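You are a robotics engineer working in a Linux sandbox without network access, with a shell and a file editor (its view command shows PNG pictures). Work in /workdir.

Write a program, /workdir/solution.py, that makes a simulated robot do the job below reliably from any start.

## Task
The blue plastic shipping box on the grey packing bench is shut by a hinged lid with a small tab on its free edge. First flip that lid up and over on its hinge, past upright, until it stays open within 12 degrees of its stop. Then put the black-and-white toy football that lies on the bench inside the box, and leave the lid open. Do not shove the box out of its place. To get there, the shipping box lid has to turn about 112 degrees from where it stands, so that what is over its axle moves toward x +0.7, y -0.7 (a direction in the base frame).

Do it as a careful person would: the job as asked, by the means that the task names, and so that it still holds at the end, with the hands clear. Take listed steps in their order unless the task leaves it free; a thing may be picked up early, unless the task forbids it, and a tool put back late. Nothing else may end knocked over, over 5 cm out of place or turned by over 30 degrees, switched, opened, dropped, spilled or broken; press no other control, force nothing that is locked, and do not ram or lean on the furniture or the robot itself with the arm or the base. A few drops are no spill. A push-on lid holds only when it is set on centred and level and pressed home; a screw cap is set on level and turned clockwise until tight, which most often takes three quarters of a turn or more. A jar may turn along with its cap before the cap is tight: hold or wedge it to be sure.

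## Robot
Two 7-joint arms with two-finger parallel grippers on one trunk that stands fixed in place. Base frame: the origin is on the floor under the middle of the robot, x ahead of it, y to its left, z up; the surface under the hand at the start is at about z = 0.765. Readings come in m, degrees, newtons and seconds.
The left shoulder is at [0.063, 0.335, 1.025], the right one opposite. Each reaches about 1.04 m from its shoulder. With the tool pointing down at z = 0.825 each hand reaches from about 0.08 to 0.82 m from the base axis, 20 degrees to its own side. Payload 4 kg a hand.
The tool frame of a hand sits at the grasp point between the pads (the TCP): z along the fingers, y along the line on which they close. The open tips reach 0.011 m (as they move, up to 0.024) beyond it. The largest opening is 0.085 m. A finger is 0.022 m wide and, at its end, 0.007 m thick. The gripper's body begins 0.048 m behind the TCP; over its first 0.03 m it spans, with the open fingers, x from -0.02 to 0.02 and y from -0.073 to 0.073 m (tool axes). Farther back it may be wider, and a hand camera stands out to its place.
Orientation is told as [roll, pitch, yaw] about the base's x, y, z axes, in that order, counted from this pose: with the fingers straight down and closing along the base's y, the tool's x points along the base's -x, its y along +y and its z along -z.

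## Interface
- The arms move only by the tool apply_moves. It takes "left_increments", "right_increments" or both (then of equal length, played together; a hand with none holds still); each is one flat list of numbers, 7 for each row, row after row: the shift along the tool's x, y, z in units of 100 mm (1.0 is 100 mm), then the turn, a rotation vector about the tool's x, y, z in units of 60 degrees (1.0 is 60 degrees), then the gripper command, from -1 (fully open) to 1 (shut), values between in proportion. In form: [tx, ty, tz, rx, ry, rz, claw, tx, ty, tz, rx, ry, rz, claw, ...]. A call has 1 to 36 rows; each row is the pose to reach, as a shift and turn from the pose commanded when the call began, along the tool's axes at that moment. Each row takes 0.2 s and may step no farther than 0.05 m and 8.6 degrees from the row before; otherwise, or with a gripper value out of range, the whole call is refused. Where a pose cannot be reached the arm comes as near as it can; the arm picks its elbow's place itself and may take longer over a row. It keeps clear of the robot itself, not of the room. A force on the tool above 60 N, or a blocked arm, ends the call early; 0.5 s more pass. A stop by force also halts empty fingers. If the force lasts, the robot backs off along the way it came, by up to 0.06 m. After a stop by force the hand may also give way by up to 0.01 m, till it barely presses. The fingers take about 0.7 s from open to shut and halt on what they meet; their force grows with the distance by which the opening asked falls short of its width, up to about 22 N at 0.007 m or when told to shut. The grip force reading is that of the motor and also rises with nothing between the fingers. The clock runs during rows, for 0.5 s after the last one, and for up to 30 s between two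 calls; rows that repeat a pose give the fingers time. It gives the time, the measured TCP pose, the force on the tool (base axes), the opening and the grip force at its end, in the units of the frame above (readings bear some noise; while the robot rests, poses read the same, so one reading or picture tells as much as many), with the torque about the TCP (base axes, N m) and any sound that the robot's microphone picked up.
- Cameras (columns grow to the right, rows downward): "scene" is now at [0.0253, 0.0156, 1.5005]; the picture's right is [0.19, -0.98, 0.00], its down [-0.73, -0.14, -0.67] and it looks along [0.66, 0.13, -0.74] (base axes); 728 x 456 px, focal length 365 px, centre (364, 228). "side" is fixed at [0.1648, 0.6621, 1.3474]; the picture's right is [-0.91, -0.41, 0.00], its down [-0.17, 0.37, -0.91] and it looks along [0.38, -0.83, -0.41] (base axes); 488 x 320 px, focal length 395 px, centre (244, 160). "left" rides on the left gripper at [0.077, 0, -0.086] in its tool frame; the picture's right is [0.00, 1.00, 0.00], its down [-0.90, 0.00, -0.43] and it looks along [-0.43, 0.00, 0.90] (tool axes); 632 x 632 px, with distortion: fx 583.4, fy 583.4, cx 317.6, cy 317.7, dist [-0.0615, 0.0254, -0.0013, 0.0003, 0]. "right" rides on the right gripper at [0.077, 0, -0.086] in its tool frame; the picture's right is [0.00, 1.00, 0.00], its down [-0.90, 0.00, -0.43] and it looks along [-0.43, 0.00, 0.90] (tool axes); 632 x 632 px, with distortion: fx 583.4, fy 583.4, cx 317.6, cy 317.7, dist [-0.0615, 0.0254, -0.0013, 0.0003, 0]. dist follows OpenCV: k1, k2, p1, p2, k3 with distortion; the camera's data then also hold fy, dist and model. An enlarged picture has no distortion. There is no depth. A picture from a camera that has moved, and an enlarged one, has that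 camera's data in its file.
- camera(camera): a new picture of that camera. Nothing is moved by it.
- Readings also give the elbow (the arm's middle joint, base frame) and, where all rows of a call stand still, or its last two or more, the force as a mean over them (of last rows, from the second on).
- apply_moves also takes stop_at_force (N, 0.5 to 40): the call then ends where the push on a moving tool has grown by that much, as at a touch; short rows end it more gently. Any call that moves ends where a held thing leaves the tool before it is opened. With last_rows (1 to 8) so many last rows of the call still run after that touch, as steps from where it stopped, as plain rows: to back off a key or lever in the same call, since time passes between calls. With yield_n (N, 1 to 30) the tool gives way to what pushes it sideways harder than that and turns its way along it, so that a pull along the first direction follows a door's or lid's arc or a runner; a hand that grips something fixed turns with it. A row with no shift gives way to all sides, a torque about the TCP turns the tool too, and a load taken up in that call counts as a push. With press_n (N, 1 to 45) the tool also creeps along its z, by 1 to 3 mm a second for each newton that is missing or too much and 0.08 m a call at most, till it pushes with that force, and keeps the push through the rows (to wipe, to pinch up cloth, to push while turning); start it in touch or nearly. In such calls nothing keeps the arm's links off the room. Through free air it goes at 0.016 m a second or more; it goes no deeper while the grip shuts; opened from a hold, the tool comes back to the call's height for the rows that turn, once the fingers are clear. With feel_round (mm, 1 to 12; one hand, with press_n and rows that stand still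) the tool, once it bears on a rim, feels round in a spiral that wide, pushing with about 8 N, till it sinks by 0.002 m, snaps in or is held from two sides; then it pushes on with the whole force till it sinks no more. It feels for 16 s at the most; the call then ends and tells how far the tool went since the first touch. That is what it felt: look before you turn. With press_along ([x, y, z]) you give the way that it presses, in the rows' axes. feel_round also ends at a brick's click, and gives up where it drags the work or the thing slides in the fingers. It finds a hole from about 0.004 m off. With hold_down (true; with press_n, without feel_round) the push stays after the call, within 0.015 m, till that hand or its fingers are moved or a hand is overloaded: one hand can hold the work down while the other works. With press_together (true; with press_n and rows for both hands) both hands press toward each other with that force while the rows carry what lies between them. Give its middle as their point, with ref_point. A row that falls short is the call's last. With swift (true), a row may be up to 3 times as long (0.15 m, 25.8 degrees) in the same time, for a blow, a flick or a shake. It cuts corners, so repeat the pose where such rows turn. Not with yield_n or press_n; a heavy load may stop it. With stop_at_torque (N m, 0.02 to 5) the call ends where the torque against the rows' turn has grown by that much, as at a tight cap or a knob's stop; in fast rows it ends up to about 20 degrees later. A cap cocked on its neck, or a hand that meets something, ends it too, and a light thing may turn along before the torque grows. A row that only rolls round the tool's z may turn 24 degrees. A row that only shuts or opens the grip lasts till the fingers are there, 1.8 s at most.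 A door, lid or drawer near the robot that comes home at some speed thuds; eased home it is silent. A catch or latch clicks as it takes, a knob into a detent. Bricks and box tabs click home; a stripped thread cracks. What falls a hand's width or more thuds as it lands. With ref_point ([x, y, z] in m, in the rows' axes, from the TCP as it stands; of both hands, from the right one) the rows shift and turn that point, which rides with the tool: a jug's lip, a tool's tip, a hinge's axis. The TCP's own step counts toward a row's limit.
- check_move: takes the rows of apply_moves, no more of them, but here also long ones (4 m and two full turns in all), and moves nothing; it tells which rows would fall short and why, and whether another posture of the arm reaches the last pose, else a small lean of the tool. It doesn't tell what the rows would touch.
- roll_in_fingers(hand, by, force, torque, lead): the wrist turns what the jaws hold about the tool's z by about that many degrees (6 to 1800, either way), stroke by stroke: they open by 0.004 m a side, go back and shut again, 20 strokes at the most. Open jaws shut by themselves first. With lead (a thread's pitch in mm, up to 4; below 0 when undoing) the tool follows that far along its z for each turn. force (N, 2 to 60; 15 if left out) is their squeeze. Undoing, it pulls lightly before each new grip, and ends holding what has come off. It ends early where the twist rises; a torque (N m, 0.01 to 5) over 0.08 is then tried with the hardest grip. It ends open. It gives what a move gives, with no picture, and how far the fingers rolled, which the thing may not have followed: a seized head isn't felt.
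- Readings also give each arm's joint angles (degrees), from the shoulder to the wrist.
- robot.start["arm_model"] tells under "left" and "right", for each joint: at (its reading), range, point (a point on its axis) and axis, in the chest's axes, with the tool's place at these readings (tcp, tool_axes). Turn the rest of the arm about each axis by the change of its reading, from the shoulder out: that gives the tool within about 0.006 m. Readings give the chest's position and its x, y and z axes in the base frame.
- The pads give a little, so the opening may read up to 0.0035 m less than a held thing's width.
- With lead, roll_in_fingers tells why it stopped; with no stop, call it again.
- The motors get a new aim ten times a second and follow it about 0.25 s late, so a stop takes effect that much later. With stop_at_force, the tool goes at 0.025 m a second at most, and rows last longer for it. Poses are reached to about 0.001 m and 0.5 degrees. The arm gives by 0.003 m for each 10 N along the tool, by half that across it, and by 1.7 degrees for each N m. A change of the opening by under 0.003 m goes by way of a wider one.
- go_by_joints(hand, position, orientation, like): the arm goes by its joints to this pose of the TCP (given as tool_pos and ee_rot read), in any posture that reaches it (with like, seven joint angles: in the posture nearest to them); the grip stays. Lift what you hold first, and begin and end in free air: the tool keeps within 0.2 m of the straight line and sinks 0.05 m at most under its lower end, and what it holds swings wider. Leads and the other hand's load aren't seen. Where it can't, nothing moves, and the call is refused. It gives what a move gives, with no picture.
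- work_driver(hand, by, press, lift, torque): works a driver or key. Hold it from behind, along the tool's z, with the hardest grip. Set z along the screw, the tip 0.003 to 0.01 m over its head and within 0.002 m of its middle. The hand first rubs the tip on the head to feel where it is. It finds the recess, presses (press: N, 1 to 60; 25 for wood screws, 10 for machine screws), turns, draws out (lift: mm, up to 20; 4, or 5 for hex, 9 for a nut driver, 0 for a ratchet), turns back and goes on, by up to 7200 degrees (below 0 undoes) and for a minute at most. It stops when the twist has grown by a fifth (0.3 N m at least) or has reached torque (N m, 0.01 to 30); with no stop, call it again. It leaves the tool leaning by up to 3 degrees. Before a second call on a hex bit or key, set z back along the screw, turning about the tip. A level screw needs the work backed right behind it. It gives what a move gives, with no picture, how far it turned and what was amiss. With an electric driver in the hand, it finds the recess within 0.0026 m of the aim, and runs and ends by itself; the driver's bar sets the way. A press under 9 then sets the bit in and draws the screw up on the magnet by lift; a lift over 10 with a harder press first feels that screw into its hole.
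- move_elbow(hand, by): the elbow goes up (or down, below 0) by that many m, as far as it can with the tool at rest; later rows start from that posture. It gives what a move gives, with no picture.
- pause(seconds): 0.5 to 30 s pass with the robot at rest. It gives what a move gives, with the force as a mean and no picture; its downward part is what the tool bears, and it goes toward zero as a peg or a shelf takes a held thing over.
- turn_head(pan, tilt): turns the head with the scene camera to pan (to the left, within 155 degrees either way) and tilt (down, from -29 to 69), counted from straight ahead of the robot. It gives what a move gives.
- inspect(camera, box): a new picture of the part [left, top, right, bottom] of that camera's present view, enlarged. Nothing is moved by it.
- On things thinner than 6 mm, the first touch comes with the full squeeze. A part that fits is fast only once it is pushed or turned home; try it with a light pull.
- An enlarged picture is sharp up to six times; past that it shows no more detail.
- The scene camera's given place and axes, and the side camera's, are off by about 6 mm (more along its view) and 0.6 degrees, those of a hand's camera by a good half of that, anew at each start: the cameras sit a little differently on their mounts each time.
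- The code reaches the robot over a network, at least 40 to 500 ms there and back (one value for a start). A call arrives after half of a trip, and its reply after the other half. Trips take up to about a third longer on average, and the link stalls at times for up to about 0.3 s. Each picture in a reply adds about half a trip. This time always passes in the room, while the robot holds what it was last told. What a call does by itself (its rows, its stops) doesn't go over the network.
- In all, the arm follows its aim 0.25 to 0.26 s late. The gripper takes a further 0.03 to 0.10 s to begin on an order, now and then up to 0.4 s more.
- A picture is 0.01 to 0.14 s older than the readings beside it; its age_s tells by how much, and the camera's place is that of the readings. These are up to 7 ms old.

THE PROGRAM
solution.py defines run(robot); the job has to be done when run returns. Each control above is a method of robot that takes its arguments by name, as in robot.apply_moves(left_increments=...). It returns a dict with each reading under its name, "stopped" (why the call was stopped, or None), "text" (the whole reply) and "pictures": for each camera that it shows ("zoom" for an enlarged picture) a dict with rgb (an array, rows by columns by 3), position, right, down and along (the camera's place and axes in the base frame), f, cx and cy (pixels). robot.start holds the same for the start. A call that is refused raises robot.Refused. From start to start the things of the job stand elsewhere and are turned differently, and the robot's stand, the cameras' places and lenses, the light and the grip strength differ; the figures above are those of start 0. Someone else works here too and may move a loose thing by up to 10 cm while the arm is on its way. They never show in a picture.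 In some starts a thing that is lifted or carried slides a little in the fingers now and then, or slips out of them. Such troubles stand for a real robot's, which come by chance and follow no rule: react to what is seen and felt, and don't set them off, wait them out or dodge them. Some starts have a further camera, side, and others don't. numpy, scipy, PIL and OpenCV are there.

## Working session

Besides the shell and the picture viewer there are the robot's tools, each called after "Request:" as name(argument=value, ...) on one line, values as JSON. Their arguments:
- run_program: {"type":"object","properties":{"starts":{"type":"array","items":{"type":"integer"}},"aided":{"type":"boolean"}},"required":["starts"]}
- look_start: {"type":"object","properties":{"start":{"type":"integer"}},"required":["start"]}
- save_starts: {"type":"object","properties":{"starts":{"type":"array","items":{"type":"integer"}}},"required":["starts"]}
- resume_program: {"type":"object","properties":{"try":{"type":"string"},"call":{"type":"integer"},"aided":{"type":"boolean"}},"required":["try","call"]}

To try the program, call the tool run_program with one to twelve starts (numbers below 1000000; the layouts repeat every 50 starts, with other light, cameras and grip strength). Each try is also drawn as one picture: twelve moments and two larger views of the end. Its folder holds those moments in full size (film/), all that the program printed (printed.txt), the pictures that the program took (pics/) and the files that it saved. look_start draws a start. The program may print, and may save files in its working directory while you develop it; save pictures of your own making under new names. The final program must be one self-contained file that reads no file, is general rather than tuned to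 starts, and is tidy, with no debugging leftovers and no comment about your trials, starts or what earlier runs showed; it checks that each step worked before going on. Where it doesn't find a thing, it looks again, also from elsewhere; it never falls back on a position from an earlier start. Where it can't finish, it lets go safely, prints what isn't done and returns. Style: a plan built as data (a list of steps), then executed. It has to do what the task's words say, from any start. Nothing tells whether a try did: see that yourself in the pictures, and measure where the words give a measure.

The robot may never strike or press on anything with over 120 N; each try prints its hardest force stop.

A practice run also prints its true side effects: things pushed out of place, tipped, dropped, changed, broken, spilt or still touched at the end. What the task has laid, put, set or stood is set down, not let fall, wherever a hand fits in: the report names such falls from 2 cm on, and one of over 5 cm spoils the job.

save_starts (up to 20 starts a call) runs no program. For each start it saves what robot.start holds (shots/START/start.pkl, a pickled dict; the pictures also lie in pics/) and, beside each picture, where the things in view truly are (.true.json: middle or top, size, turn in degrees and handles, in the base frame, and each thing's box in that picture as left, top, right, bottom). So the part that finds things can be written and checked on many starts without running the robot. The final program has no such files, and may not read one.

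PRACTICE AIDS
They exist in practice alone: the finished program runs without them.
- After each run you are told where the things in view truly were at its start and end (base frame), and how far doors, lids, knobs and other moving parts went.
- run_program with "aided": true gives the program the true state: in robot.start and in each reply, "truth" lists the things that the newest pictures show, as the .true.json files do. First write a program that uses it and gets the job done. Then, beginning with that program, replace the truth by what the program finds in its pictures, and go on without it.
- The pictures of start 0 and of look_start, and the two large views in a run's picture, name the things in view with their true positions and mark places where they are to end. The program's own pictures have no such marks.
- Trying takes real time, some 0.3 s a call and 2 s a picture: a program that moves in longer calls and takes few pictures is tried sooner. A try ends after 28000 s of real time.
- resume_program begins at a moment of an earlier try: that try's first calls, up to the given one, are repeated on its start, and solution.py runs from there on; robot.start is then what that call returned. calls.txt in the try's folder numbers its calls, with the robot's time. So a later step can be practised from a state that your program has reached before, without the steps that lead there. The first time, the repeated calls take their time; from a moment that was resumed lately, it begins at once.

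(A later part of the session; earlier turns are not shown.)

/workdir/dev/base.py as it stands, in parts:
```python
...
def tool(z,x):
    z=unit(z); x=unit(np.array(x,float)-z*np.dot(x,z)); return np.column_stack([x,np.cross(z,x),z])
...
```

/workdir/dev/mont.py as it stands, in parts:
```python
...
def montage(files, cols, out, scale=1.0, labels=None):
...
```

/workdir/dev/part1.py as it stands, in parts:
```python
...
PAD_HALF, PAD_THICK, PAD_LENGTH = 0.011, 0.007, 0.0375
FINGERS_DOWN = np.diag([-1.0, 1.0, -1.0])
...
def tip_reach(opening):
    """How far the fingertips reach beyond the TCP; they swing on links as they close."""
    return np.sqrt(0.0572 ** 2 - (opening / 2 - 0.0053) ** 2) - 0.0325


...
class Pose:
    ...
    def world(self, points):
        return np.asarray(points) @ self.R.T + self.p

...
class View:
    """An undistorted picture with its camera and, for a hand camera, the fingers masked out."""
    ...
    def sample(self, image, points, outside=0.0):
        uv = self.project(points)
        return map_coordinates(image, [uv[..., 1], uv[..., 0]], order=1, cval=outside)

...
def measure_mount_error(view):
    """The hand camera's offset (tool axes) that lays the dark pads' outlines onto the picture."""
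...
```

View /workdir/dev/m1.png

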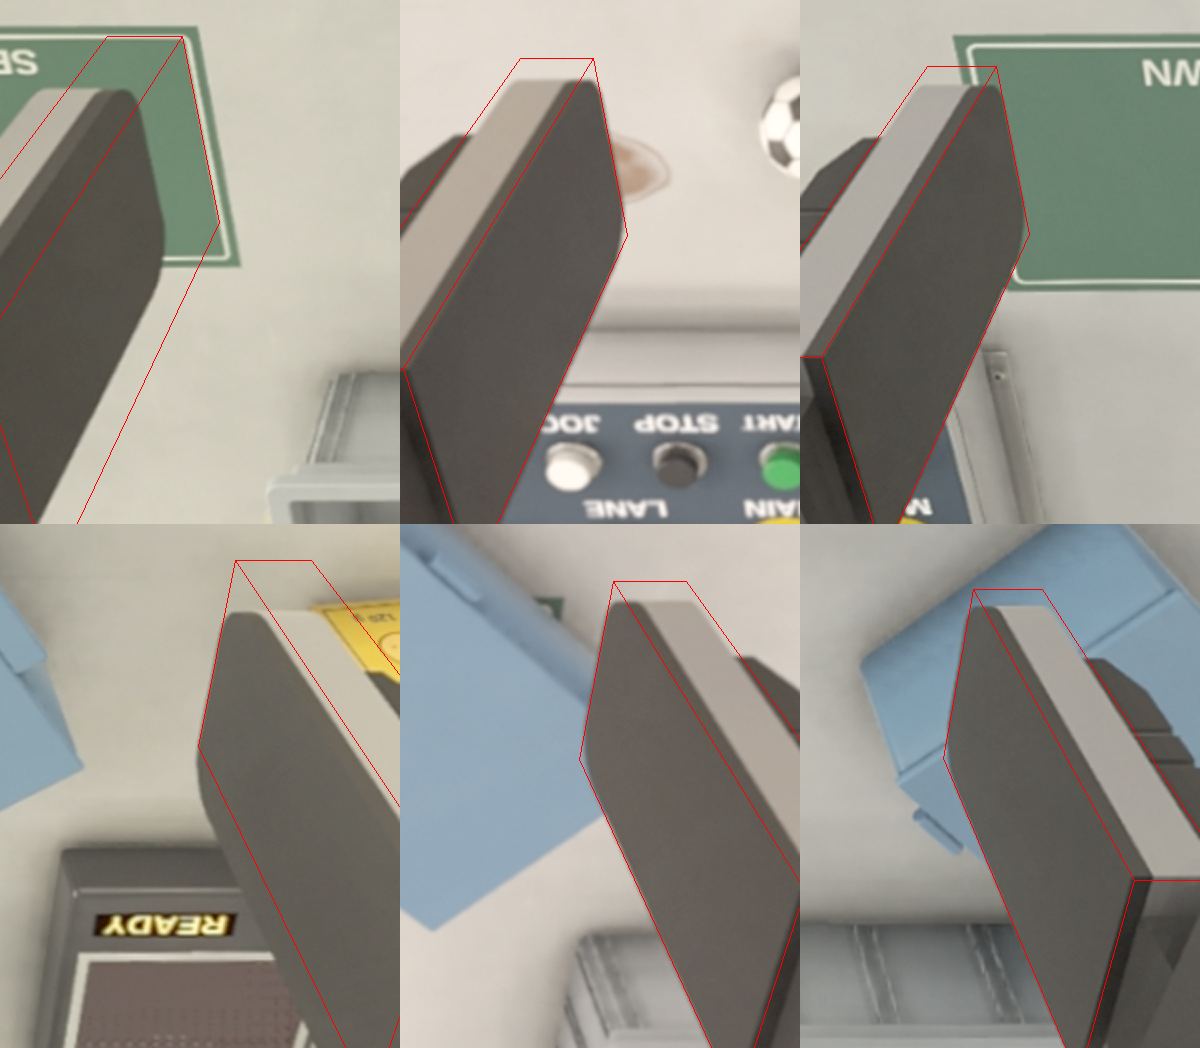

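```bash
cd /workdir; ls; ls dev; cat dev/part1.py
```

```text
dev
pics
runs
shots
solution.py
start0
base.py
chroma.py
counter
fing.py
grip.py
lay.py
m1.png
m2.png
meas.py
mont.py
ov.py
part1.py
reach.py
summ.py
t2.py
t3.py
t_cal.py
t_scene.py
vis0.py
"""Open the hinged lid of the blue shipping box, then put the toy football inside."""
from dataclasses import dataclass, replace
from itertools import product
from typing import Callable, Optional

import cv2
import numpy as np
from scipy.ndimage import map_coordinates
from scipy.optimize import minimize
from scipy.spatial.transform import Rotation

# Lengths are in metres and angles in degrees.
UP = np.array([0.0, 0.0, 1.0])
BENCH_Z = 0.765
BENCH_AREA = ((0.20, 1.00), (-0.70, 0.70))
BALL_RADIUS = 0.0275

# The box's axes: along its hinge, toward its tab, up; the origin is under its middle.
# The lid's axes: along the hinge, from the hinge to the tab, out of its top.
BOX_HALF = (0.100, 0.075)
BOX_HEIGHT = 0.085
WALL = 0.004
HINGE = np.array([0.0, -0.079, 0.087])
LID_EDGE, TAB_END, TAB_HALF = 0.156, 0.174, 0.030
LID_UNDER, LID_TOP = -0.001, 0.003
LID_PLATE = ((-BOX_HALF[0], 0.006, LID_UNDER), (BOX_HALF[0], LID_EDGE, LID_TOP))
LID_TAB = ((-TAB_HALF, LID_EDGE, LID_UNDER), (TAB_HALF, TAB_END, LID_TOP))
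KNUCKLES = [((x - 0.015, -0.003, -0.003), (x + 0.015, 0.003, 0.003)) for x in (-0.06, 0.06)]
LID_STOP = 112.0
BOX_OVER_BENCH = np.array([0.52, 0.22])  # log(blue / red) and log(blue / green)

FULL_OPENING = 0.085
PAD_HALF, PAD_THICK, PAD_LENGTH = 0.011, 0.007, 0.0375
FINGERS_DOWN = np.diag([-1.0, 1.0, -1.0])


# ---------------------------------------------------------------- geometry

def unit(v):
    return v / np.linalg.norm(v, axis=-1, keepdims=True)


def turn(axis, degrees):
    return Rotation.from_rotvec(np.asarray(axis, float) * degrees, degrees=True).as_matrix()


def corners(low, high):
    return np.array(list(product(*zip(low, high))))


def grid_over(area, step, z):
    return np.array(list(product(*(np.arange(low, high, step) for low, high in area), [z])))


def tip_reach(opening):
    """How far the fingertips reach beyond the TCP; they swing on links as they close."""
    return np.sqrt(0.0572 ** 2 - (opening / 2 - 0.0053) ** 2) - 0.0325


@dataclass(frozen=True, eq=False)
class Pose:
    p: np.ndarray
    R: np.ndarray

    def world(self, points):
        return np.asarray(points) @ self.R.T + self.p

    def local(self, points):
        return (np.asarray(points) - self.p) @ self.R

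    def moved(self, shift):
        return Pose(self.p + shift, self.R)

    def back(self, distance):
        return self.moved(-distance * self.R[:, 2])


@dataclass(frozen=True)
class Box:
    x: float
    y: float
    yaw: float
    lid: float

    @property
    def frame(self):
        return Pose(np.array([self.x, self.y, BENCH_Z]), turn(UP, self.yaw))

    @property
    def lid_frame(self):
        frame = self.frame
        return Pose(frame.world(HINGE), frame.R @ turn((1, 0, 0), self.lid))

    def nudged(self, step):
        """Changed by a step in x, y, yaw and lid angle, of which a unit moves an edge by about 1 mm."""
        return Box(*(np.array([self.x, self.y, self.yaw, self.lid]) + step * np.array([0.001, 0.001, 0.5, 0.4])))

    def convex_parts(self):
        (a, b), c = BOX_HALF, 0.004
        body = np.vstack([corners((-a, c - b, 0), (a, b - c, BOX_HEIGHT)),
                          corners((c - a, -b, 0), (a - c, b, BOX_HEIGHT))])
        lid = self.lid_frame
        return [self.frame.world(body)] + [lid.world(corners(*part))
                                           for part in (LID_PLATE, LID_TAB, *KNUCKLES)]


# ---------------------------------------------------------------- pictures

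class View:
    """An undistorted picture with its camera and, for a hand camera, the fingers masked out."""

    def __init__(self, picture, tool=None, opening=None):
        self.K = np.array([[picture["f"], 0, picture["cx"] - 0.5],
                           [0, picture.get("fy", picture["f"]), picture["cy"] - 0.5], [0, 0, 1]])
        rgb = np.ascontiguousarray(picture["rgb"])
        if picture.get("dist") is not None:
            rgb = cv2.undistort(rgb, self.K, np.asarray(picture["dist"], float))
        self.rgb = rgb.astype(np.float32)
        self.grey = self.rgb.mean(axis=2)
        axes = np.column_stack([picture[name] for name in ("right", "down", "along")])
        self.camera = Pose(np.array(picture["position"], float), axes)
        self.tool, self.opening = tool, opening
        red, green, blue = np.log(cv2.GaussianBlur(self.rgb, (0, 0), 0.8) + 4).transpose(2, 0, 1)
        self.chroma = np.dstack([blue - red, blue - green])
        self.clear = np.ones(self.grey.shape, np.float32)
        self.blue = None

    def project(self, points):
        q = self.camera.local(points) @ self.K.T
        return q[..., :2] / np.maximum(q[..., 2:], 0.01)

    def on_plane(self, pixel, z):
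        ray = self.camera.R @ np.linalg.solve(self.K, [*pixel, 1.0])
        return self.camera.p + ray * (z - self.camera.p[2]) / min(ray[2], -1e-3)

    def pixels_per_metre(self, point):
        return self.K[0, 0] / max(self.camera.local(point)[2], 0.05)

    def sample(self, image, points, outside=0.0):
        uv = self.project(points)
        return map_coordinates(image, [uv[..., 1], uv[..., 0]], order=1, cval=outside)

    def silhouette(self, parts):
        mask = np.zeros(self.grey.shape, np.uint8)
        for part in parts:
            hull = cv2.convexHull(np.round(self.project(part) * 16).astype(np.int32))
            cv2.fillConvexPoly(mask, hull, 1, cv2.LINE_8, 4)
        return mask

    def mark_blue(self, box=None):
        """Mark the box's colour: that seen where the box is expected, else the bench's plus blue."""
        inside = self.chroma[self.silhouette(box.convex_parts()) * self.clear > 0] if box else ()
        if len(inside) > 100:
            colour = np.median(inside[inside[:, 0] >= np.median(inside[:, 0])], axis=0)
        else:
            bench = grid_over(BENCH_AREA, 0.02, BENCH_Z)
            colour = BOX_OVER_BENCH + [np.nanmedian(self.sample(channel, bench, np.nan))
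                                       for channel in self.chroma.transpose(2, 0, 1)]
        self.blue = np.clip((self.chroma - colour + (0.33, 0.26)) / (0.14, 0.10), 0, 1).prod(axis=2)
        return self

    def correct(self, mount_error):
        """Apply the hand camera's mounting error and mask what the fingers hide."""
        self.camera = self.camera.moved(self.tool.R @ mount_error)
        tip, inner = tip_reach(self.opening), self.opening / 2 - 0.001
        fingers = [np.vstack([corners((-0.012, inner, tip - 0.04), (0.012, inner + 0.009, tip + 0.001)),
                              corners((-0.014, inner, tip - 0.05), (0.014, inner + 0.04, tip - 0.04)),
                              corners((-0.010, inner, tip - 0.04), (0.010, inner + 0.016, tip - 0.008))])
                   * (1, side, 1) for side in (1, -1)]
        self.clear = 1 - self.silhouette([self.tool.world(f) for f in fingers]).astype(np.float32)
        return self


def measure_mount_error(view):
    """The hand camera's offset (tool axes) that lays the dark pads' outlines onto the picture."""
    tip, inner = tip_reach(view.opening), view.opening / 2
    shade = np.log(cv2.GaussianBlur(view.grey, (0, 0), 1.0) + 8)
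    edges = []
    for side in (1, -1):
        y, near, far = side * inner, tip - 0.005, tip - PAD_LENGTH + 0.006
        edges += [((-0.007, y, tip), (0.007, y, tip), (0, 0, 0.0008), 1),
                  ((-PAD_HALF, y, near), (-PAD_HALF, y, far), (-0.001, 0, 0), 1),
                  ((PAD_HALF, y + side * 0.001, tip - 0.0005), (PAD_HALF, y + side * 0.006, tip - 0.0005), (0, 0, 0.0005), 1)]
    along = np.linspace(0, 1, 14)[:, None]
    points = np.vstack([np.add(a, along * np.subtract(b, a)) for a, b, _, _ in edges])
    outward = np.repeat([edge[2] for edge in edges], len(along), axis=0)
    best, contrast = np.zeros(3), 0.0
    for step, count in ((0.0006, 15), (0.0002, 4)):
        offsets = best + step * np.array(list(product(range(-count, count + 1), repeat=3)))
        seen = points - offsets[:, None]
        steps = (view.sample(shade, view.tool.world(seen + outward))
                 - view.sample(shade, view.tool.world(seen - outward)))
        scores = np.tanh(steps / 0.8).mean(axis=1)
        best, contrast = offsets[scores.argmax()], scores.max()
    return best, contrast


def outline_offsets(view, box, reach):
    """Points on the box's outline: how far outside each the blue ends (pixels), how it moves
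    outward with x, y, yaw and lid angle, and how sharp such an edge is."""
    parts = box.convex_parts()
    shape = view.silhouette(parts).astype(np.float32)
    blends, normals, weights, first = [], [], [], 0
    vertices = np.vstack(parts)
    for part in parts:
        pixels = view.project(part)
        hull = cv2.convexHull(pixels.astype(np.float32), returnPoints=False).ravel()
        for i, j in zip(hull, np.roll(hull, -1)):
            count = int(np.linalg.norm(part[j] - part[i]) / 0.003)
            along = pixels[j] - pixels[i]
            normal = np.array([along[1], -along[0]]) / (np.linalg.norm(along) + 1e-9)
            for t in (np.arange(count) + 0.5) / max(count, 1):
                blends.append((first + i, first + j, t))
                normals.append(normal)
                weights.append(0.15 if min(part[i, 2], part[j, 2]) < BENCH_Z + 0.01 else 1.0)
        first += len(part)
    i, j, t = np.transpose(blends)
    i, j, normals = i.astype(int), j.astype(int), np.array(normals)

    def outline(of):
        v = np.vstack(of.convex_parts())
        return view.project(v[i] + t[:, None] * (v[j] - v[i]))

    def profile(image, pixels, steps):
        uv = pixels[:, None] + normals[:, None] * steps[:, None]
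        return map_coordinates(image, [uv[..., 1], uv[..., 0]], order=1)

    pixels, scale = outline(box), view.pixels_per_metre(vertices.mean(axis=0))
    half = max(3, round(reach * scale))
    steps = np.arange(-half, half + 1.0)
    usable = (profile(shape, pixels, np.array([2.0]))[:, 0] < 0.5) & (profile(view.clear, pixels, steps).min(axis=1) > 0.9)
    offsets = (profile(view.blue, pixels, steps) - profile(shape, pixels, steps)).sum(axis=1) + 0.5
    slopes = np.column_stack([((outline(box.nudged(step)) - pixels) * normals).sum(axis=1)
                              for step in np.eye(4)])
    return offsets[usable] / scale, slopes[usable] / scale, np.array(weights)[usable] * (scale / 2000) ** 2


def fit_box(views, box, lid_free=False, reaches=(0.02, 0.02, 0.012, 0.012, 0.007, 0.007, 0.004, 0.004, 0.004)):
    """The box near a guess whose outline best follows the edge of the blue in the views."""
    free = 4 if lid_free else 3
    for reach in reaches:
        offsets, slopes, weights = map(np.concatenate, zip(*(outline_offsets(v, box, reach) for v in views)))
        if len(offsets) < 10:
            break
        slopes, step = slopes[:, :free], np.zeros(free)
        for _ in range(4):
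            w = weights / weights.mean() / (1 + ((offsets - slopes @ step) / (0.3 * reach)) ** 2)
            step = np.linalg.solve((slopes.T * w) @ slopes + 1e-6 * np.eye(free), (slopes.T * w) @ offsets)
        box = box.nudged(np.append(step, 0)[:4])
    return box


def agreement(view, box, slack):
    """The share of the box's visible outline at which the blue ends within the slack."""
    offsets, _, weights = outline_offsets(view, box, 2.5 * slack)
    return np.average(np.abs(offsets) < slack, weights=weights) if len(offsets) >= 10 else 0.0


def uncovered(view, box):
    """Pixels inside the box's silhouette that are not blue, less those that are."""
    return float(np.vdot(view.clear * (1 - 2 * view.blue), view.silhouette(box.convex_parts())))


def on_bench(point):
    return all(low < value < high for value, (low, high) in zip(point, BENCH_AREA))


def search_box(view, lids=(0.0,)):
    """The best fit of the box to any blue patch of a fitting size, or None."""
    patches = cv2.morphologyEx((view.mark_blue().blue > 0.5).astype(np.uint8), cv2.MORPH_OPEN, np.ones((3, 3)))
    _, _, stats, middles = cv2.connectedComponentsWithStats(patches)
    found = []
    for area, middle in zip(stats[1:, cv2.CC_STAT_AREA], middles[1:]):
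        centre = view.on_plane(middle, BENCH_Z + 0.05)
        if not on_bench(centre) or area / view.pixels_per_metre(centre) ** 2 < 0.012:
            continue
        shifts = (0, -0.03, 0.03)
        for half_turn in (0, 180):
            guesses = [Box(centre[0] + dx, centre[1] + dy, half_turn + yaw, lid)
                       for dx, dy, yaw, lid in product(shifts, shifts, range(0, 180, 20), lids)]
            guess = min(guesses, key=lambda b: uncovered(view, b))
            found.append(fit_box([view], guess, lid_free=guess.lid > 0))
    return sorted([(agreement(view, box, 0.005), uncovered(view, box), box) for box in found], key=lambda s: -s[0])


def football_templates(count=1200):
    """Surface normals on the near side of the ball, and its pattern there in many orientations."""
    k = np.arange(160) + 0.5
    polar, around = np.radians(70) * np.sqrt(k / len(k)), k * np.pi * (3 - np.sqrt(5))
    normals = np.column_stack([np.sin(polar) * np.cos(around), np.sin(polar) * np.sin(around), np.cos(polar)])
    g = (1 + np.sqrt(5)) / 2
    symmetry = lambda v: unit(np.array([np.roll(np.multiply(v, (1, s, t)), r)
                                        for s in (1, -1) for t in (1, -1) for r in range(3)]))
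    pentagons = symmetry((0, 1, g))
    hexagons = np.vstack([symmetry((0, g, 1 / g)), unit(corners((-1, -1, -1), (1, 1, 1)))])
    turned = np.einsum("rij,nj->rni", Rotation.random(count, random_state=0).as_matrix(), normals)
    whiteness = (turned @ hexagons.T).max(axis=2) * 1.0265 - (turned @ pentagons.T).max(axis=2)
    patterns = np.tanh(whiteness / 0.04)
    return normals, unit(patterns - patterns.mean(axis=1, keepdims=True)).astype(np.float32)


BALL_NORMALS, BALL_PATTERNS = football_templates()


def ball_match(view, grey, centres):
    """How well a football at each of these centres explains the picture (1 is perfect)."""
    toward = unit(view.camera.p - centres)
    across = unit(np.cross(view.camera.R[:, 1], toward))
    axes = np.stack([across, np.cross(toward, across), toward], axis=1)
    values = view.sample(grey, centres[:, None] + BALL_RADIUS * BALL_NORMALS @ axes, outside=np.nan)
    mean, spread = values.mean(axis=1), values.std(axis=1)
    bold = spread > 0.2 * mean + 4
    scores = np.zeros(len(centres))
    scores[bold] = (unit(values[bold] - mean[bold, None]) @ BALL_PATTERNS.T).max(axis=1)
    return scores


def find_ball(view, area, z):
    """The centre of the football at height z within an (x, y) area, or None."""
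    (x0, x1), (y0, y1) = area
    grid = np.array(list(product(np.arange(x0, x1, 0.005), np.arange(y0, y1, 0.005), [z])))
    blur = 0.0018 * view.pixels_per_metre(grid.mean(axis=0))
    grey = cv2.GaussianBlur(view.grey, (0, 0), max(0.4, blur - 0.4))
    scores = np.concatenate([ball_match(view, grey, part) for part in np.array_split(grid, 20)])
    steps = 0.001 * np.arange(-4, 5)
    fine = (grid[np.argsort(-scores)[:12], None] + np.array(list(product(steps, steps, [0])))).reshape(-1, 3)
    scores = ball_match(view, grey, fine)
    return fine[scores.argmax()], scores.max()
```

```bash
cd /workdir; cat dev/base.py; cat solution.py; cat dev/t_cal.py; cat dev/ov.py; cat dev/lay.py; cat dev/mont.py
```

```text
import numpy as np, pickle
from scipy.spatial.transform import Rotation as Rot
DOWN=np.diag([-1.,1.,-1.])
def rot_of(rpy): return Rot.from_euler('xyz',rpy,degrees=True).as_matrix()@DOWN
def rpy_of(R): return Rot.from_matrix(R@DOWN).as_euler('xyz',degrees=True)
def unit(v): v=np.asarray(v,float); return v/np.linalg.norm(v)
def claw_for(w): return float(np.clip(1-2*w/0.085,-1,1))
class Rig:
    def __init__(s,robot):
        s.r=robot; s.last=robot.start; s.claw={'left':-1.,'right':-1.}; s.n=0
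    def pose(s,h): return np.array(s.last[h+'_tool_pos']),rot_of(s.last[h+'_ee_rot'])
    def rows(s,h,path):
        p0,R0=s.pose(h); out=[]
        for p,R,c in path:
            out+=list(R0.T@(p-p0)*10)+list(Rot.from_matrix(R0.T@R).as_rotvec(degrees=True)/60)+[c]
        return [float(x) for x in out]
    def line(s,a,b,c,step=0.04,turn=7.5):
        rv=Rot.from_matrix(a[1].T@b[1]).as_rotvec()
        n=int(max(1,np.ceil(np.linalg.norm(b[0]-a[0])/step),np.ceil(np.degrees(np.linalg.norm(rv))/turn)))
        return [(a[0]+(b[0]-a[0])*k/n,a[1]@Rot.from_rotvec(rv*k/n).as_matrix(),c) for k in range(1,n+1)]
    def play(s,h,path,**kw):
        for i in range(0,len(path),36):
            s.last=s.r.apply_moves(**{h+'_increments':s.rows(h,path[i:i+36])},**kw)
            s.claw[h]=path[i:i+36][-1][2]
            if s.last['stopped']: print('STOPPED',s.last['stopped']); break
        return s.last
    def go(s,h,p,R,c=None,step=0.04,**kw):
        c=s.claw[h] if c is None else c
        r=s.play(h,s.line(s.pose(h),(np.array(p,float),R),c,step),**kw)
        q,Q=s.pose(h)
        print(h,'go err mm',np.round((q-p)*1000,1),'deg',np.round(np.degrees(Rot.from_matrix(Q@R.T).as_rotvec()),2),'F',r[h+'_wrist_force'],'open',r[h+'_opening'],r[h+'_grip_force'],'t',r['time_s'])
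        return r
    def save(s,name,o): pickle.dump(o,open(name+'.pkl','wb'))
def tool(z,x):
    z=unit(z); x=unit(np.array(x,float)-z*np.dot(x,z)); return np.column_stack([x,np.cross(z,x),z])
def truth(r):
    T={}
    t=r['truth']
    for x in (t if isinstance(t,list) else t['things']): T[x['name']]=x
    return T
CAM=np.array([0.077,0,-0.086]); CAMZ=np.array([-0.43,0,0.903])
def cam_look(R,target,dist):
    return np.array(target)-R@CAMZ*dist-R@CAM
class Rig2(Rig):
    def __init__(s,robot):
        super().__init__(robot); s.cmd={h:Rig.pose(s,h) for h in ('left','right')}
    def meas(s,h): return Rig.pose(s,h)
    def pose(s,h): return s.cmd[h]
    def play(s,h,path,**kw):
        for i in range(0,len(path),36):
            part=path[i:i+36]
            s.last=s.r.apply_moves(**{h+'_increments':s.rows(h,part)},**kw)
            s.claw[h]=part[-1][2]; s.cmd[h]=part[-1][:2]
            if s.last['stopped'] or np.linalg.norm(s.meas(h)[0]-part[-1][0])>0.006:
                print('STOPPED/short',s.last['stopped'],s.last['text'][:300]); s.cmd[h]=s.meas(h); break
        return s.last
    def go(s,h,p,R,c=None,step=0.04,**kw):
        c=s.claw[h] if c is None else c
        r=s.play(h,s.line(s.pose(h),(np.array(p,float),R),c,step),**kw)
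        q,Q=s.meas(h)
        print(h,'go err mm',np.round((q-p)*1000,1),'deg',np.round(np.degrees(Rot.from_matrix(Q@R.T).as_rotvec()),2),'t',r['time_s'])
        return r
def variant(V):
    import os
    p='/workdir/dev/counter'
    n=int(open(p).read()) if os.path.exists(p) else 0
    try: open(p,'w').write(str(n+1))
    except Exception as e: print(e)
    print('VARIANT',V[n%len(V)]); return V[n%len(V)]
import sys; sys.path.insert(0,'/workdir/dev')
exec(open('/workdir/dev/base.py').read())
exec(open('/workdir/dev/vis0.py').read())
Z=np.array([0,0,1.])
def run(robot):
    g=Rig2(robot)
    g.go('right',[0.25,-0.55,1.15],DOWN)
    pic=robot.start['pictures']['side']; print(pic['position'])
    p=np.array([0.5,0.0,1.0]); v=unit(p-0.1*-Z-pic['position']); z=unit(-Z+v*v[2]); s=np.cross(z,v)
    if s[0]>0: s=-s
    k=0
    for x,c in [(s,-1),(v if (np.cross(DOWN[:,0],v)[2]<0) else -v,-1),(None,claw_for(0.057)),(None,1)]:
        if x is not None: R=tool(z,x)
        g.go('left',p,R,c); r=g.play('left',[(p,R,c)]*4)
        u=project(pic,p-z*0.1); h=0.16*pic['f']/np.linalg.norm(p-pic['position'])
        g.save(f'g{k}',robot.inspect(camera='side',box=[int(u[0]-h),int(max(0,u[1]-h)),int(u[0]+h),int(u[1]+h)])); g.save(f'p{k}',g.meas('left')); k+=1
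    b=np.array(truth(robot.start)['toy football']['centre'])
    g.go('left',[0.4,0.4,1.15],DOWN,-1)
    g.go('right',b+[0,0,0.25],DOWN);g.go('right',b+[0,0,0.08],DOWN)
    g.save('ball',robot.camera(camera='right'))
    r=robot.turn_head(pan=0,tilt=52); print(list(r['pictures']))
import sys; sys.path.insert(0,'dev')
from part1 import *; from lay import *
import time
def tool_of(d,h): return Pose(np.array(d[h+'_tool_pos']),Rotation.from_euler('xyz',d[h+'_ee_rot'],degrees=True).as_matrix()@FINGERS_DOWN)
E_=[];O=[]
for s,L in layouts().items():
    d=pickle.load(open(f'shots/{s}/start.pkl','rb'))
    tb=Box(L['c'][0],L['c'][1],np.degrees(np.arctan2(L['f'][1],L['f'][0]))-90,0)
    for h in ('left','right'):
        v=View(d['pictures'][h],tool_of(d,h),d[h+'_opening']); t=time.time()
        e,c=measure_mount_error(v); O.append(e); line=f'{s:2d} {h:5s} off {np.round(e*1000,1)} c {c:.2f} {time.time()-t:.1f}s'
        v.correct(np.zeros(3)); vis=(v.silhouette(tb.convex_parts())*v.clear).sum()/v.pixels_per_metre(L['c'])**2
        if vis>0.028:
            v.mark_blue(tb); b0=fit_box([v],tb); v.correct(e); v.mark_blue(tb); b=fit_box([v],tb)
            er=[(b.x-tb.x)*1000,(b.y-tb.y)*1000,b.yaw-tb.yaw]; E_.append([(b0.x-tb.x)*1000,(b0.y-tb.y)*1000]+er)
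            line+=f' vis {vis:.3f} err {np.round(E_[-1],1)} agr {agreement(v,b,0.002):.2f}'
            print(line)
print(np.mean(O,0)*1000,np.std(O,0)*1000); print(np.mean(E_,0),np.std(E_,0))
import numpy as np, cv2
def overlay(v,box,zoom=2,pad=15,blue=True):
    m=v.silhouette(box.convex_parts()); ys,xs=np.nonzero(m)
    x0,x1,y0,y1=max(0,xs.min()-pad),xs.max()+pad,max(0,ys.min()-pad),ys.max()+pad
    ims=[]
    for src in ([v.rgb,np.dstack([v.blue*255*(0.4+0.6*v.clear)]*3)] if blue else [v.rgb]):
        im=cv2.resize(src[y0:y1,x0:x1].clip(0,255).astype(np.uint8),None,fx=zoom,fy=zoom,interpolation=cv2.INTER_LINEAR).copy()
        mm=cv2.resize(m[y0:y1,x0:x1],None,fx=zoom,fy=zoom,interpolation=cv2.INTER_NEAREST)
        cs,_=cv2.findContours(mm,cv2.RETR_EXTERNAL,cv2.CHAIN_APPROX_NONE); cv2.drawContours(im,cs,-1,(255,0,0),1)
        ims.append(im)
    return np.vstack(ims)[...,::-1].copy()
import pickle, json, glob, numpy as np, os
def layouts():
    out={}
    for s in sorted(int(x) for x in os.listdir('/workdir/shots')):
        T={}
        for f in glob.glob(f'/workdir/shots/{s}/pics/*.true.json'):
            for t in json.load(open(f))['things']: T[t['name']]=t
        c=np.array(T['shipping box']['centre']); l=T['shipping box lid']
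        f=(np.array(l['handles'][0])-l['pivot'])*[1,1,0]; f/=np.linalg.norm(f)
        out[s]=dict(c=c,f=f,ball=np.array(T['toy football']['centre']))
    return out
import sys, cv2, numpy as np
def montage(files, cols, out, scale=1.0, labels=None):
    ims=[cv2.imread(f) if isinstance(f,str) else f for f in files]
    ims=[cv2.resize(i,None,fx=scale,fy=scale,interpolation=cv2.INTER_AREA) for i in ims]
    h=max(i.shape[0] for i in ims); w=max(i.shape[1] for i in ims)
    rows=(len(ims)+cols-1)//cols
    M=np.zeros((rows*h,cols*w,3),np.uint8)
    for k,i in enumerate(ims):
        r,c=divmod(k,cols); M[r*h:r*h+i.shape[0],c*w:c*w+i.shape[1]]=i
        if labels: cv2.putText(M,str(labels[k]),(c*w+4,r*h+18),0,0.6,(0,0,255),2)
    cv2.imwrite(out,M)
if __name__=='__main__':
    out,cols,scale=sys.argv[1],int(sys.argv[2]),float(sys.argv[3])
    montage(sys.argv[4:],cols,out,scale,[f.replace('shots/','').replace('/pics/000','')[-24:] for f in sys.argv[4:]])
```

```bash
cd /workdir; cat dev/t3.py; cat dev/reach.py; cat > dev/t4.py <<'E'
import sys; sys.path.insert(0,'dev')
from part1 import *; from lay import *
from mont import montage
def tool_of(d,h): return Pose(np.array(d[h+'_tool_pos']),Rotation.from_euler('xyz',d[h+'_ee_rot'],degrees=True).as_matrix()@FINGERS_DOWN)
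ims=[]
for s,h in [(0,'right'),(3,'left'),(7,'right')]:
    d=pickle.load(open(f'shots/{s}/start.pkl','rb'))
    v=View(d['pictures'][h],tool_of(d,h),d[h+'_opening'])
    im=(255*(v.rgb/255)**0.6).astype(np.uint8)[...,::-1]
    ims.append(im[380:632,:])
montage(ims,1,'dev/m1.png',1.2)
E
python3 dev/t4.py
```

```text
import sys; sys.path.insert(0,'dev')
from part1 import *; from lay import *; from mont import montage
def tool_of(d,h): return Pose(np.array(d[h+'_tool_pos']),Rotation.from_euler('xyz',d[h+'_ee_rot'],degrees=True).as_matrix()@FINGERS_DOWN)
out=[]
for s,h in [(3,'left'),(27,'right'),(9,'right')]:
    d=pickle.load(open(f'shots/{s}/start.pkl','rb'))
    v=View(d['pictures'][h],tool_of(d,h),d[h+'_opening']); e,c=measure_mount_error(v); v.correct(e)
    im=cv2.resize((255*(v.rgb/255)**0.6).astype(np.uint8),None,fx=2,fy=2,interpolation=cv2.INTER_CUBIC)
    tip=tip_reach(v.opening); w=v.opening/2
    for sd in (1,-1):
        for P in [[(0.011,sd*w,tip),(-0.011,sd*w,tip),(-0.011,sd*w,tip-0.0375),(0.011,sd*w,tip-0.0375)],[(0.011,sd*w,tip),(0.011,sd*(w+0.007),tip),(0.011,sd*(w+0.007),tip-0.0375),(0.011,sd*w,tip-0.0375)]]:
            cv2.polylines(im,[np.round((v.project(v.tool.world(P))+0.5)*2-0.5).astype(np.int32)],True,(255,0,0),1)
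    out.append(np.vstack([im[740:,:400],im[740:,-400:]])[...,::-1].copy())
montage(out,3,'dev/m1.png',1)
import sys; sys.path.insert(0,'dev')
from lay import *
Z=np.array([0,0,1.])
SH={'L':np.array([0.063,0.335,1.025]),'R':np.array([0.063,-0.335,1.025])}
def ok(sh,P,back):
    W=P+0.3225*back; d=np.linalg.norm(W-sh)
    if d>0.725 or d<0.27: return False
    u=(W-sh)/d; x=(0.4208**2-0.3143**2+d*d)/(2*d); h=np.sqrt(0.4208**2-x*x)
    e1=Z-u*u[2]; e1/=np.linalg.norm(e1); e2=np.cross(u,e1)
    for s in np.radians([0,-20,20,-40,40,-60,60]):
        E=sh+u*x+h*(np.cos(s)*e1+np.sin(s)*e2)
        if np.degrees(np.arccos((W-E)@-back/0.3143))<112: return True
    return False
for s,L in layouts().items():
    f=L['f']; H=L['c']*[1,1,0]-0.079*f+0.852*Z
    line=f'{s:2d} c={L["c"][:2]} dir={np.degrees(np.arctan2(f[1],f[0])):5.0f} '
    for h in 'LR':
        line+=' '+h+':'
        for th in [0,50,90,108]:
            P=H+0.167*(np.cos(np.radians(th))*f+np.sin(np.radians(th))*Z)
            ts=[t for t in range(-90,91,5) if ok(SH[h],P,np.sin(np.radians(t))*f+np.cos(np.radians(t))*Z)]
            line+=f'[{min(ts):3d},{max(ts):3d}]' if ts else '[  ---  ]'
    print(line)
```

View /workdir/dev/m1.png

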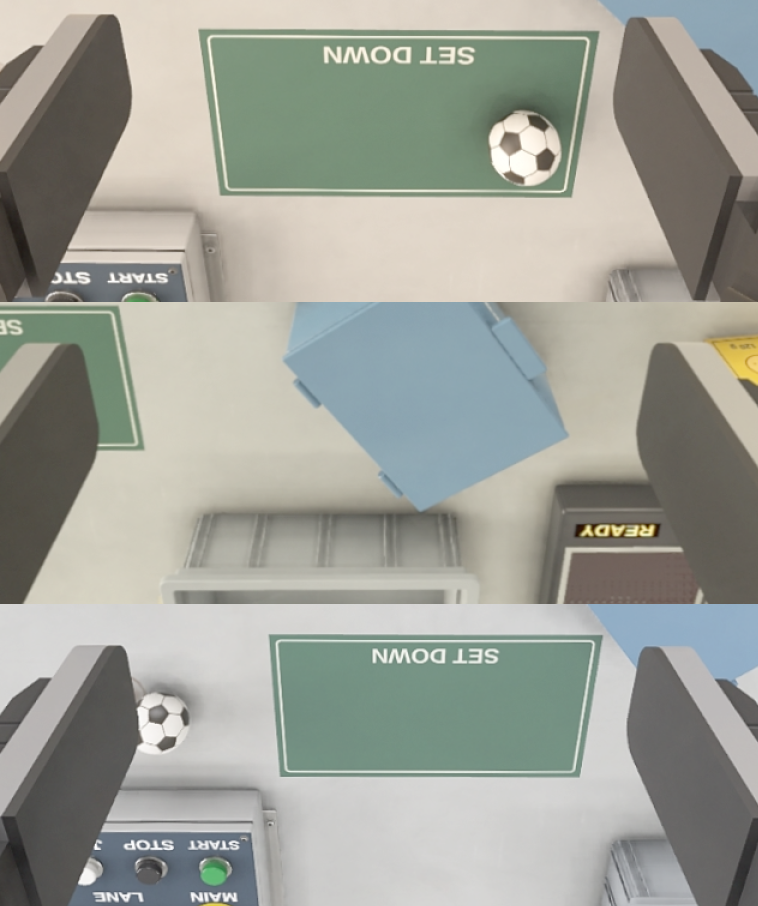

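```bash
cd /workdir; python3 - <<'E'
s=open('dev/part1.py').read()
old=s[s.index('def measure_mount_error'):s.index('def outline_offsets')]
new='''def measure_mount_error(view):
    """The hand camera's offset (tool axes) that lays the dark pads' outlines onto the picture."""
    tip = tip_reach(view.opening)
    near, far = tip - 0.006, tip - PAD_LENGTH + 0.010
    along = np.linspace(0, 1, 14)[:, None]
    points, outward = [], []
    for side in (1, -1):
        face, backing = side * view.opening / 2, side * (view.opening / 2 + RUBBER)
        for a, b, out in (((-0.006, face, tip), (0.006, face, tip), (0, 0, 0.0008)),
                          ((-PAD_HALF, face, near), (-PAD_HALF, face, far), (-0.001, 0, 0)),
                          ((PAD_HALF, backing, near), (PAD_HALF, backing, far), (0, side * 0.0006, 0))):
            points.append(a + along * np.subtract(b, a))
            outward.append(np.tile(out, (len(along), 1)))
    points, outward = np.vstack(points), np.vstack(outward)
    shade = np.log(cv2.GaussianBlur(view.grey, (0, 0), 1.0) + 8)
    best, contrast = np.zeros(3), 0.0
    for step, count in ((0.0007, 17), (0.0002, 4)):
        offsets = best + step * np.array(list(product(range(-count, count + 1), repeat=3)))
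        seen = points - offsets[:, None]
        rises = (view.sample(shade, view.tool.world(seen + outward), np.nan)
                 - view.sample(shade, view.tool.world(seen - outward), np.nan))
        scores = np.nan_to_num(np.tanh(rises / 0.8)).mean(axis=1)
        best, contrast = offsets[scores.argmax()], scores.max()
    return best, contrast


'''
s=s.replace(old,new).replace("PAD_HALF, PAD_THICK, PAD_LENGTH = 0.011, 0.007, 0.0375","PAD_HALF, PAD_THICK, PAD_LENGTH, RUBBER = 0.011, 0.007, 0.0375, 0.0013")
open('dev/part1.py','w').write(s)
E
python3 dev/t_cal.py
```

```text
 0 left  off [-0.5 -3.3  1.2] c 0.75 1.1s vis 0.038 err [ 3.2  1.9  2.7 -1.6  0.2] agr 0.92
 1 left  off [-1.  -0.3  0.5] c 0.74 0.8s vis 0.035 err [-0.4  1.1  0.2  1.1  0.2] agr 0.88
 2 left  off [ 0.7 -3.7  4.2] c 0.75 0.7s vis 0.038 err [6.3 8.  1.3 4.3 0.5] agr 0.79
 3 left  off [-8.6  2.6 10. ] c 0.63 0.7s vis 0.038 err [ 7.5 -6.6  5.9 -4.7  0. ] agr 0.95
 4 right off [ 3.3  0.  -5.2] c 0.73 0.7s vis 0.028 err [ 3.2 -2.8  4.9 -0.6  0.9] agr 1.00
 5 left  off [-10.   -4.4   2.3] c 0.74 0.9s vis 0.035 err [-7.2  3.   1.9 -4.3 -0.1] agr 0.77
 5 right off [-0.7  0.7 -1.2] c 0.74 0.7s vis 0.031 err [-3.   1.5 -1.1  2.8  0.2] agr 0.89
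 6 left  off [ 3.3  0.  -8.2] c 0.74 0.8s vis 0.039 err [-3.5  9.3 -0.1  5.4  0.2] agr 0.66
 6 right off [2.3 1.  0.7] c 0.75 0.7s vis 0.031 err [-1.7  1.2 -4.5  2.   0. ] agr 0.87
 7 left  off [ 0.  -2.1 -1.9] c 0.65 0.7s vis 0.038 err [-1.1  4.6  1.   1.9 -0.4] agr 0.84
 9 left  off [-0.7 -1.2  5.1] c 0.74 0.7s vis 0.033 err [ 7.9 -3.2  3.2 -3.   0.5] agr 0.94
10 left  off [-2.1 -1.2 -0.5] c 0.80 0.8s vis 0.035 err [-1.2  2.   1.2  0.8  0.5] agr 0.98
11 left  off [-0.9  1.4  1.7] c 0.78 0.8s vis 0.032 err [-0.3 -3.3 -0.2 -1.6  0.3] agr 0.87
11 right off [ 0.2 -0.7  2.3] c 0.73 0.7s vis 0.036 err [ 0.9  2.3 -0.1  1.2  0.2] agr 0.89
12 left  off [-2.6 -0.7  4.4] c 0.71 0.7s vis 0.035 err [ 3.9 -1.4  1.1 -0.9  1.1] agr 0.79
13 left  off [ 4.2 -1.2 -6.8] c 0.76 0.7s vis 0.038 err [-1.   7.   3.   3.7 -0.8] agr 0.86
14 left  off [-0.2 -2.3  4.7] c 0.78 0.7s vis 0.031 err [7.5 3.2 3.9 1.  0.6] agr 1.00
15 left  off [-1.9  3.  -3.7] c 0.73 0.8s vis 0.038 err [-3.6 -3.3  1.9 -0.4 -0.1] agr 0.88
15 right off [-1.4 -1.6  4. ] c 0.78 0.7s vis 0.029 err [ 8.6  5.6  6.5  2.6 -0.8] agr 0.92
16 left  off [-6.3  2.6  4.7] c 0.78 0.8s vis 0.039 err [-3.7 -6.8 -2.3 -2.9 -0.4] agr 0.90
17 left  off [-1.7  1.6  7.8] c 0.69 0.7s vis 0.038 err [ 7.8 -4.4  0.4 -1.9  0.5] agr 0.84
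18 left  off [ 0.5  0.2 -4.7] c 0.78 0.8s vis 0.039 err [-5.4  1.7 -1.   2.2  0.4] agr 0.83
19 left  off [-5.1 -1.2  4.7] c 0.73 0.7s vis 0.034 err [-4.2  4.8 -4.4  4.9  0.4] agr 0.72
20 left  off [-4.   1.1  6.5] c 0.67 0.8s vis 0.032 err [ 3.3 -4.8  0.7 -2.1  0. ] agr 0.86
20 right off [-2.3  3.3 -2.6] c 0.71 0.7s vis 0.030 err [-10.5  -4.8  -5.    0.1   0.4] agr 0.85
21 left  off [-1.9 -0.5 -3.5] c 0.78 0.7s vis 0.040 err [-4.3  0.4  2.   0.1  0.1] agr 0.89
22 left  off [-0.5  0.5 -4.4] c 0.77 0.7s vis 0.035 err [-0.1 -0.1  2.9 -0.4  0.5] agr 0.87
22 right off [-5.2  0.3 -5.5] c 0.74 0.7s vis 0.032 err [-4.2  4.4  2.7  5.4  0.9] agr 0.87
23 left  off [-3.7  0.5 -2.8] c 0.75 0.7s vis 0.036 err [-8.2  1.  -1.3  0.7 -0.1] agr 0.74
25 left  off [-3.   4.7 -1.3] c 0.73 0.8s vis 0.035 err [-1.5 -7.3  2.7 -2.9 -0.2] agr 0.79
25 right off [-0.7  2.1 -1.1] c 0.79 0.7s vis 0.032 err [-0.9 -1.9  0.8  0.2  0.5] agr 0.85
26 left  off [ 3.   5.1 -3.5] c 0.81 0.7s vis 0.035 err [-3.3 -5.3 -2.4 -0.9 -0.3] agr 0.69
27 left  off [ 0.5  1.  -2.2] c 0.74 0.7s vis 0.032 err [-2.3 -1.8 -1.2 -1.4 -1.2] agr 0.84
27 right off [-3.   0.   2.1] c 0.75 0.7s vis 0.037 err [-7.9  1.  -7.3  0.5  1.2] agr 0.86
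28 left  off [ 1.2 -0.9 -7.7] c 0.78 0.7s vis 0.036 err [-2.7  1.9 -2.5  0.3 -1. ] agr 0.69
29 left  off [ 0.3  1.2 -7.2] c 0.75 0.8s vis 0.040 err [-12.8   2.3  -5.4   2.6  -0.1] agr 0.78
[-0.50833333  0.24166667 -0.95      ] [3.29025286 2.07527441 4.62934481]
[-0.96772982  0.28356763  0.33902957  0.39974467  0.13708293] [5.23043198 4.17274148 3.11426251 2.53183889 0.53750501]
```

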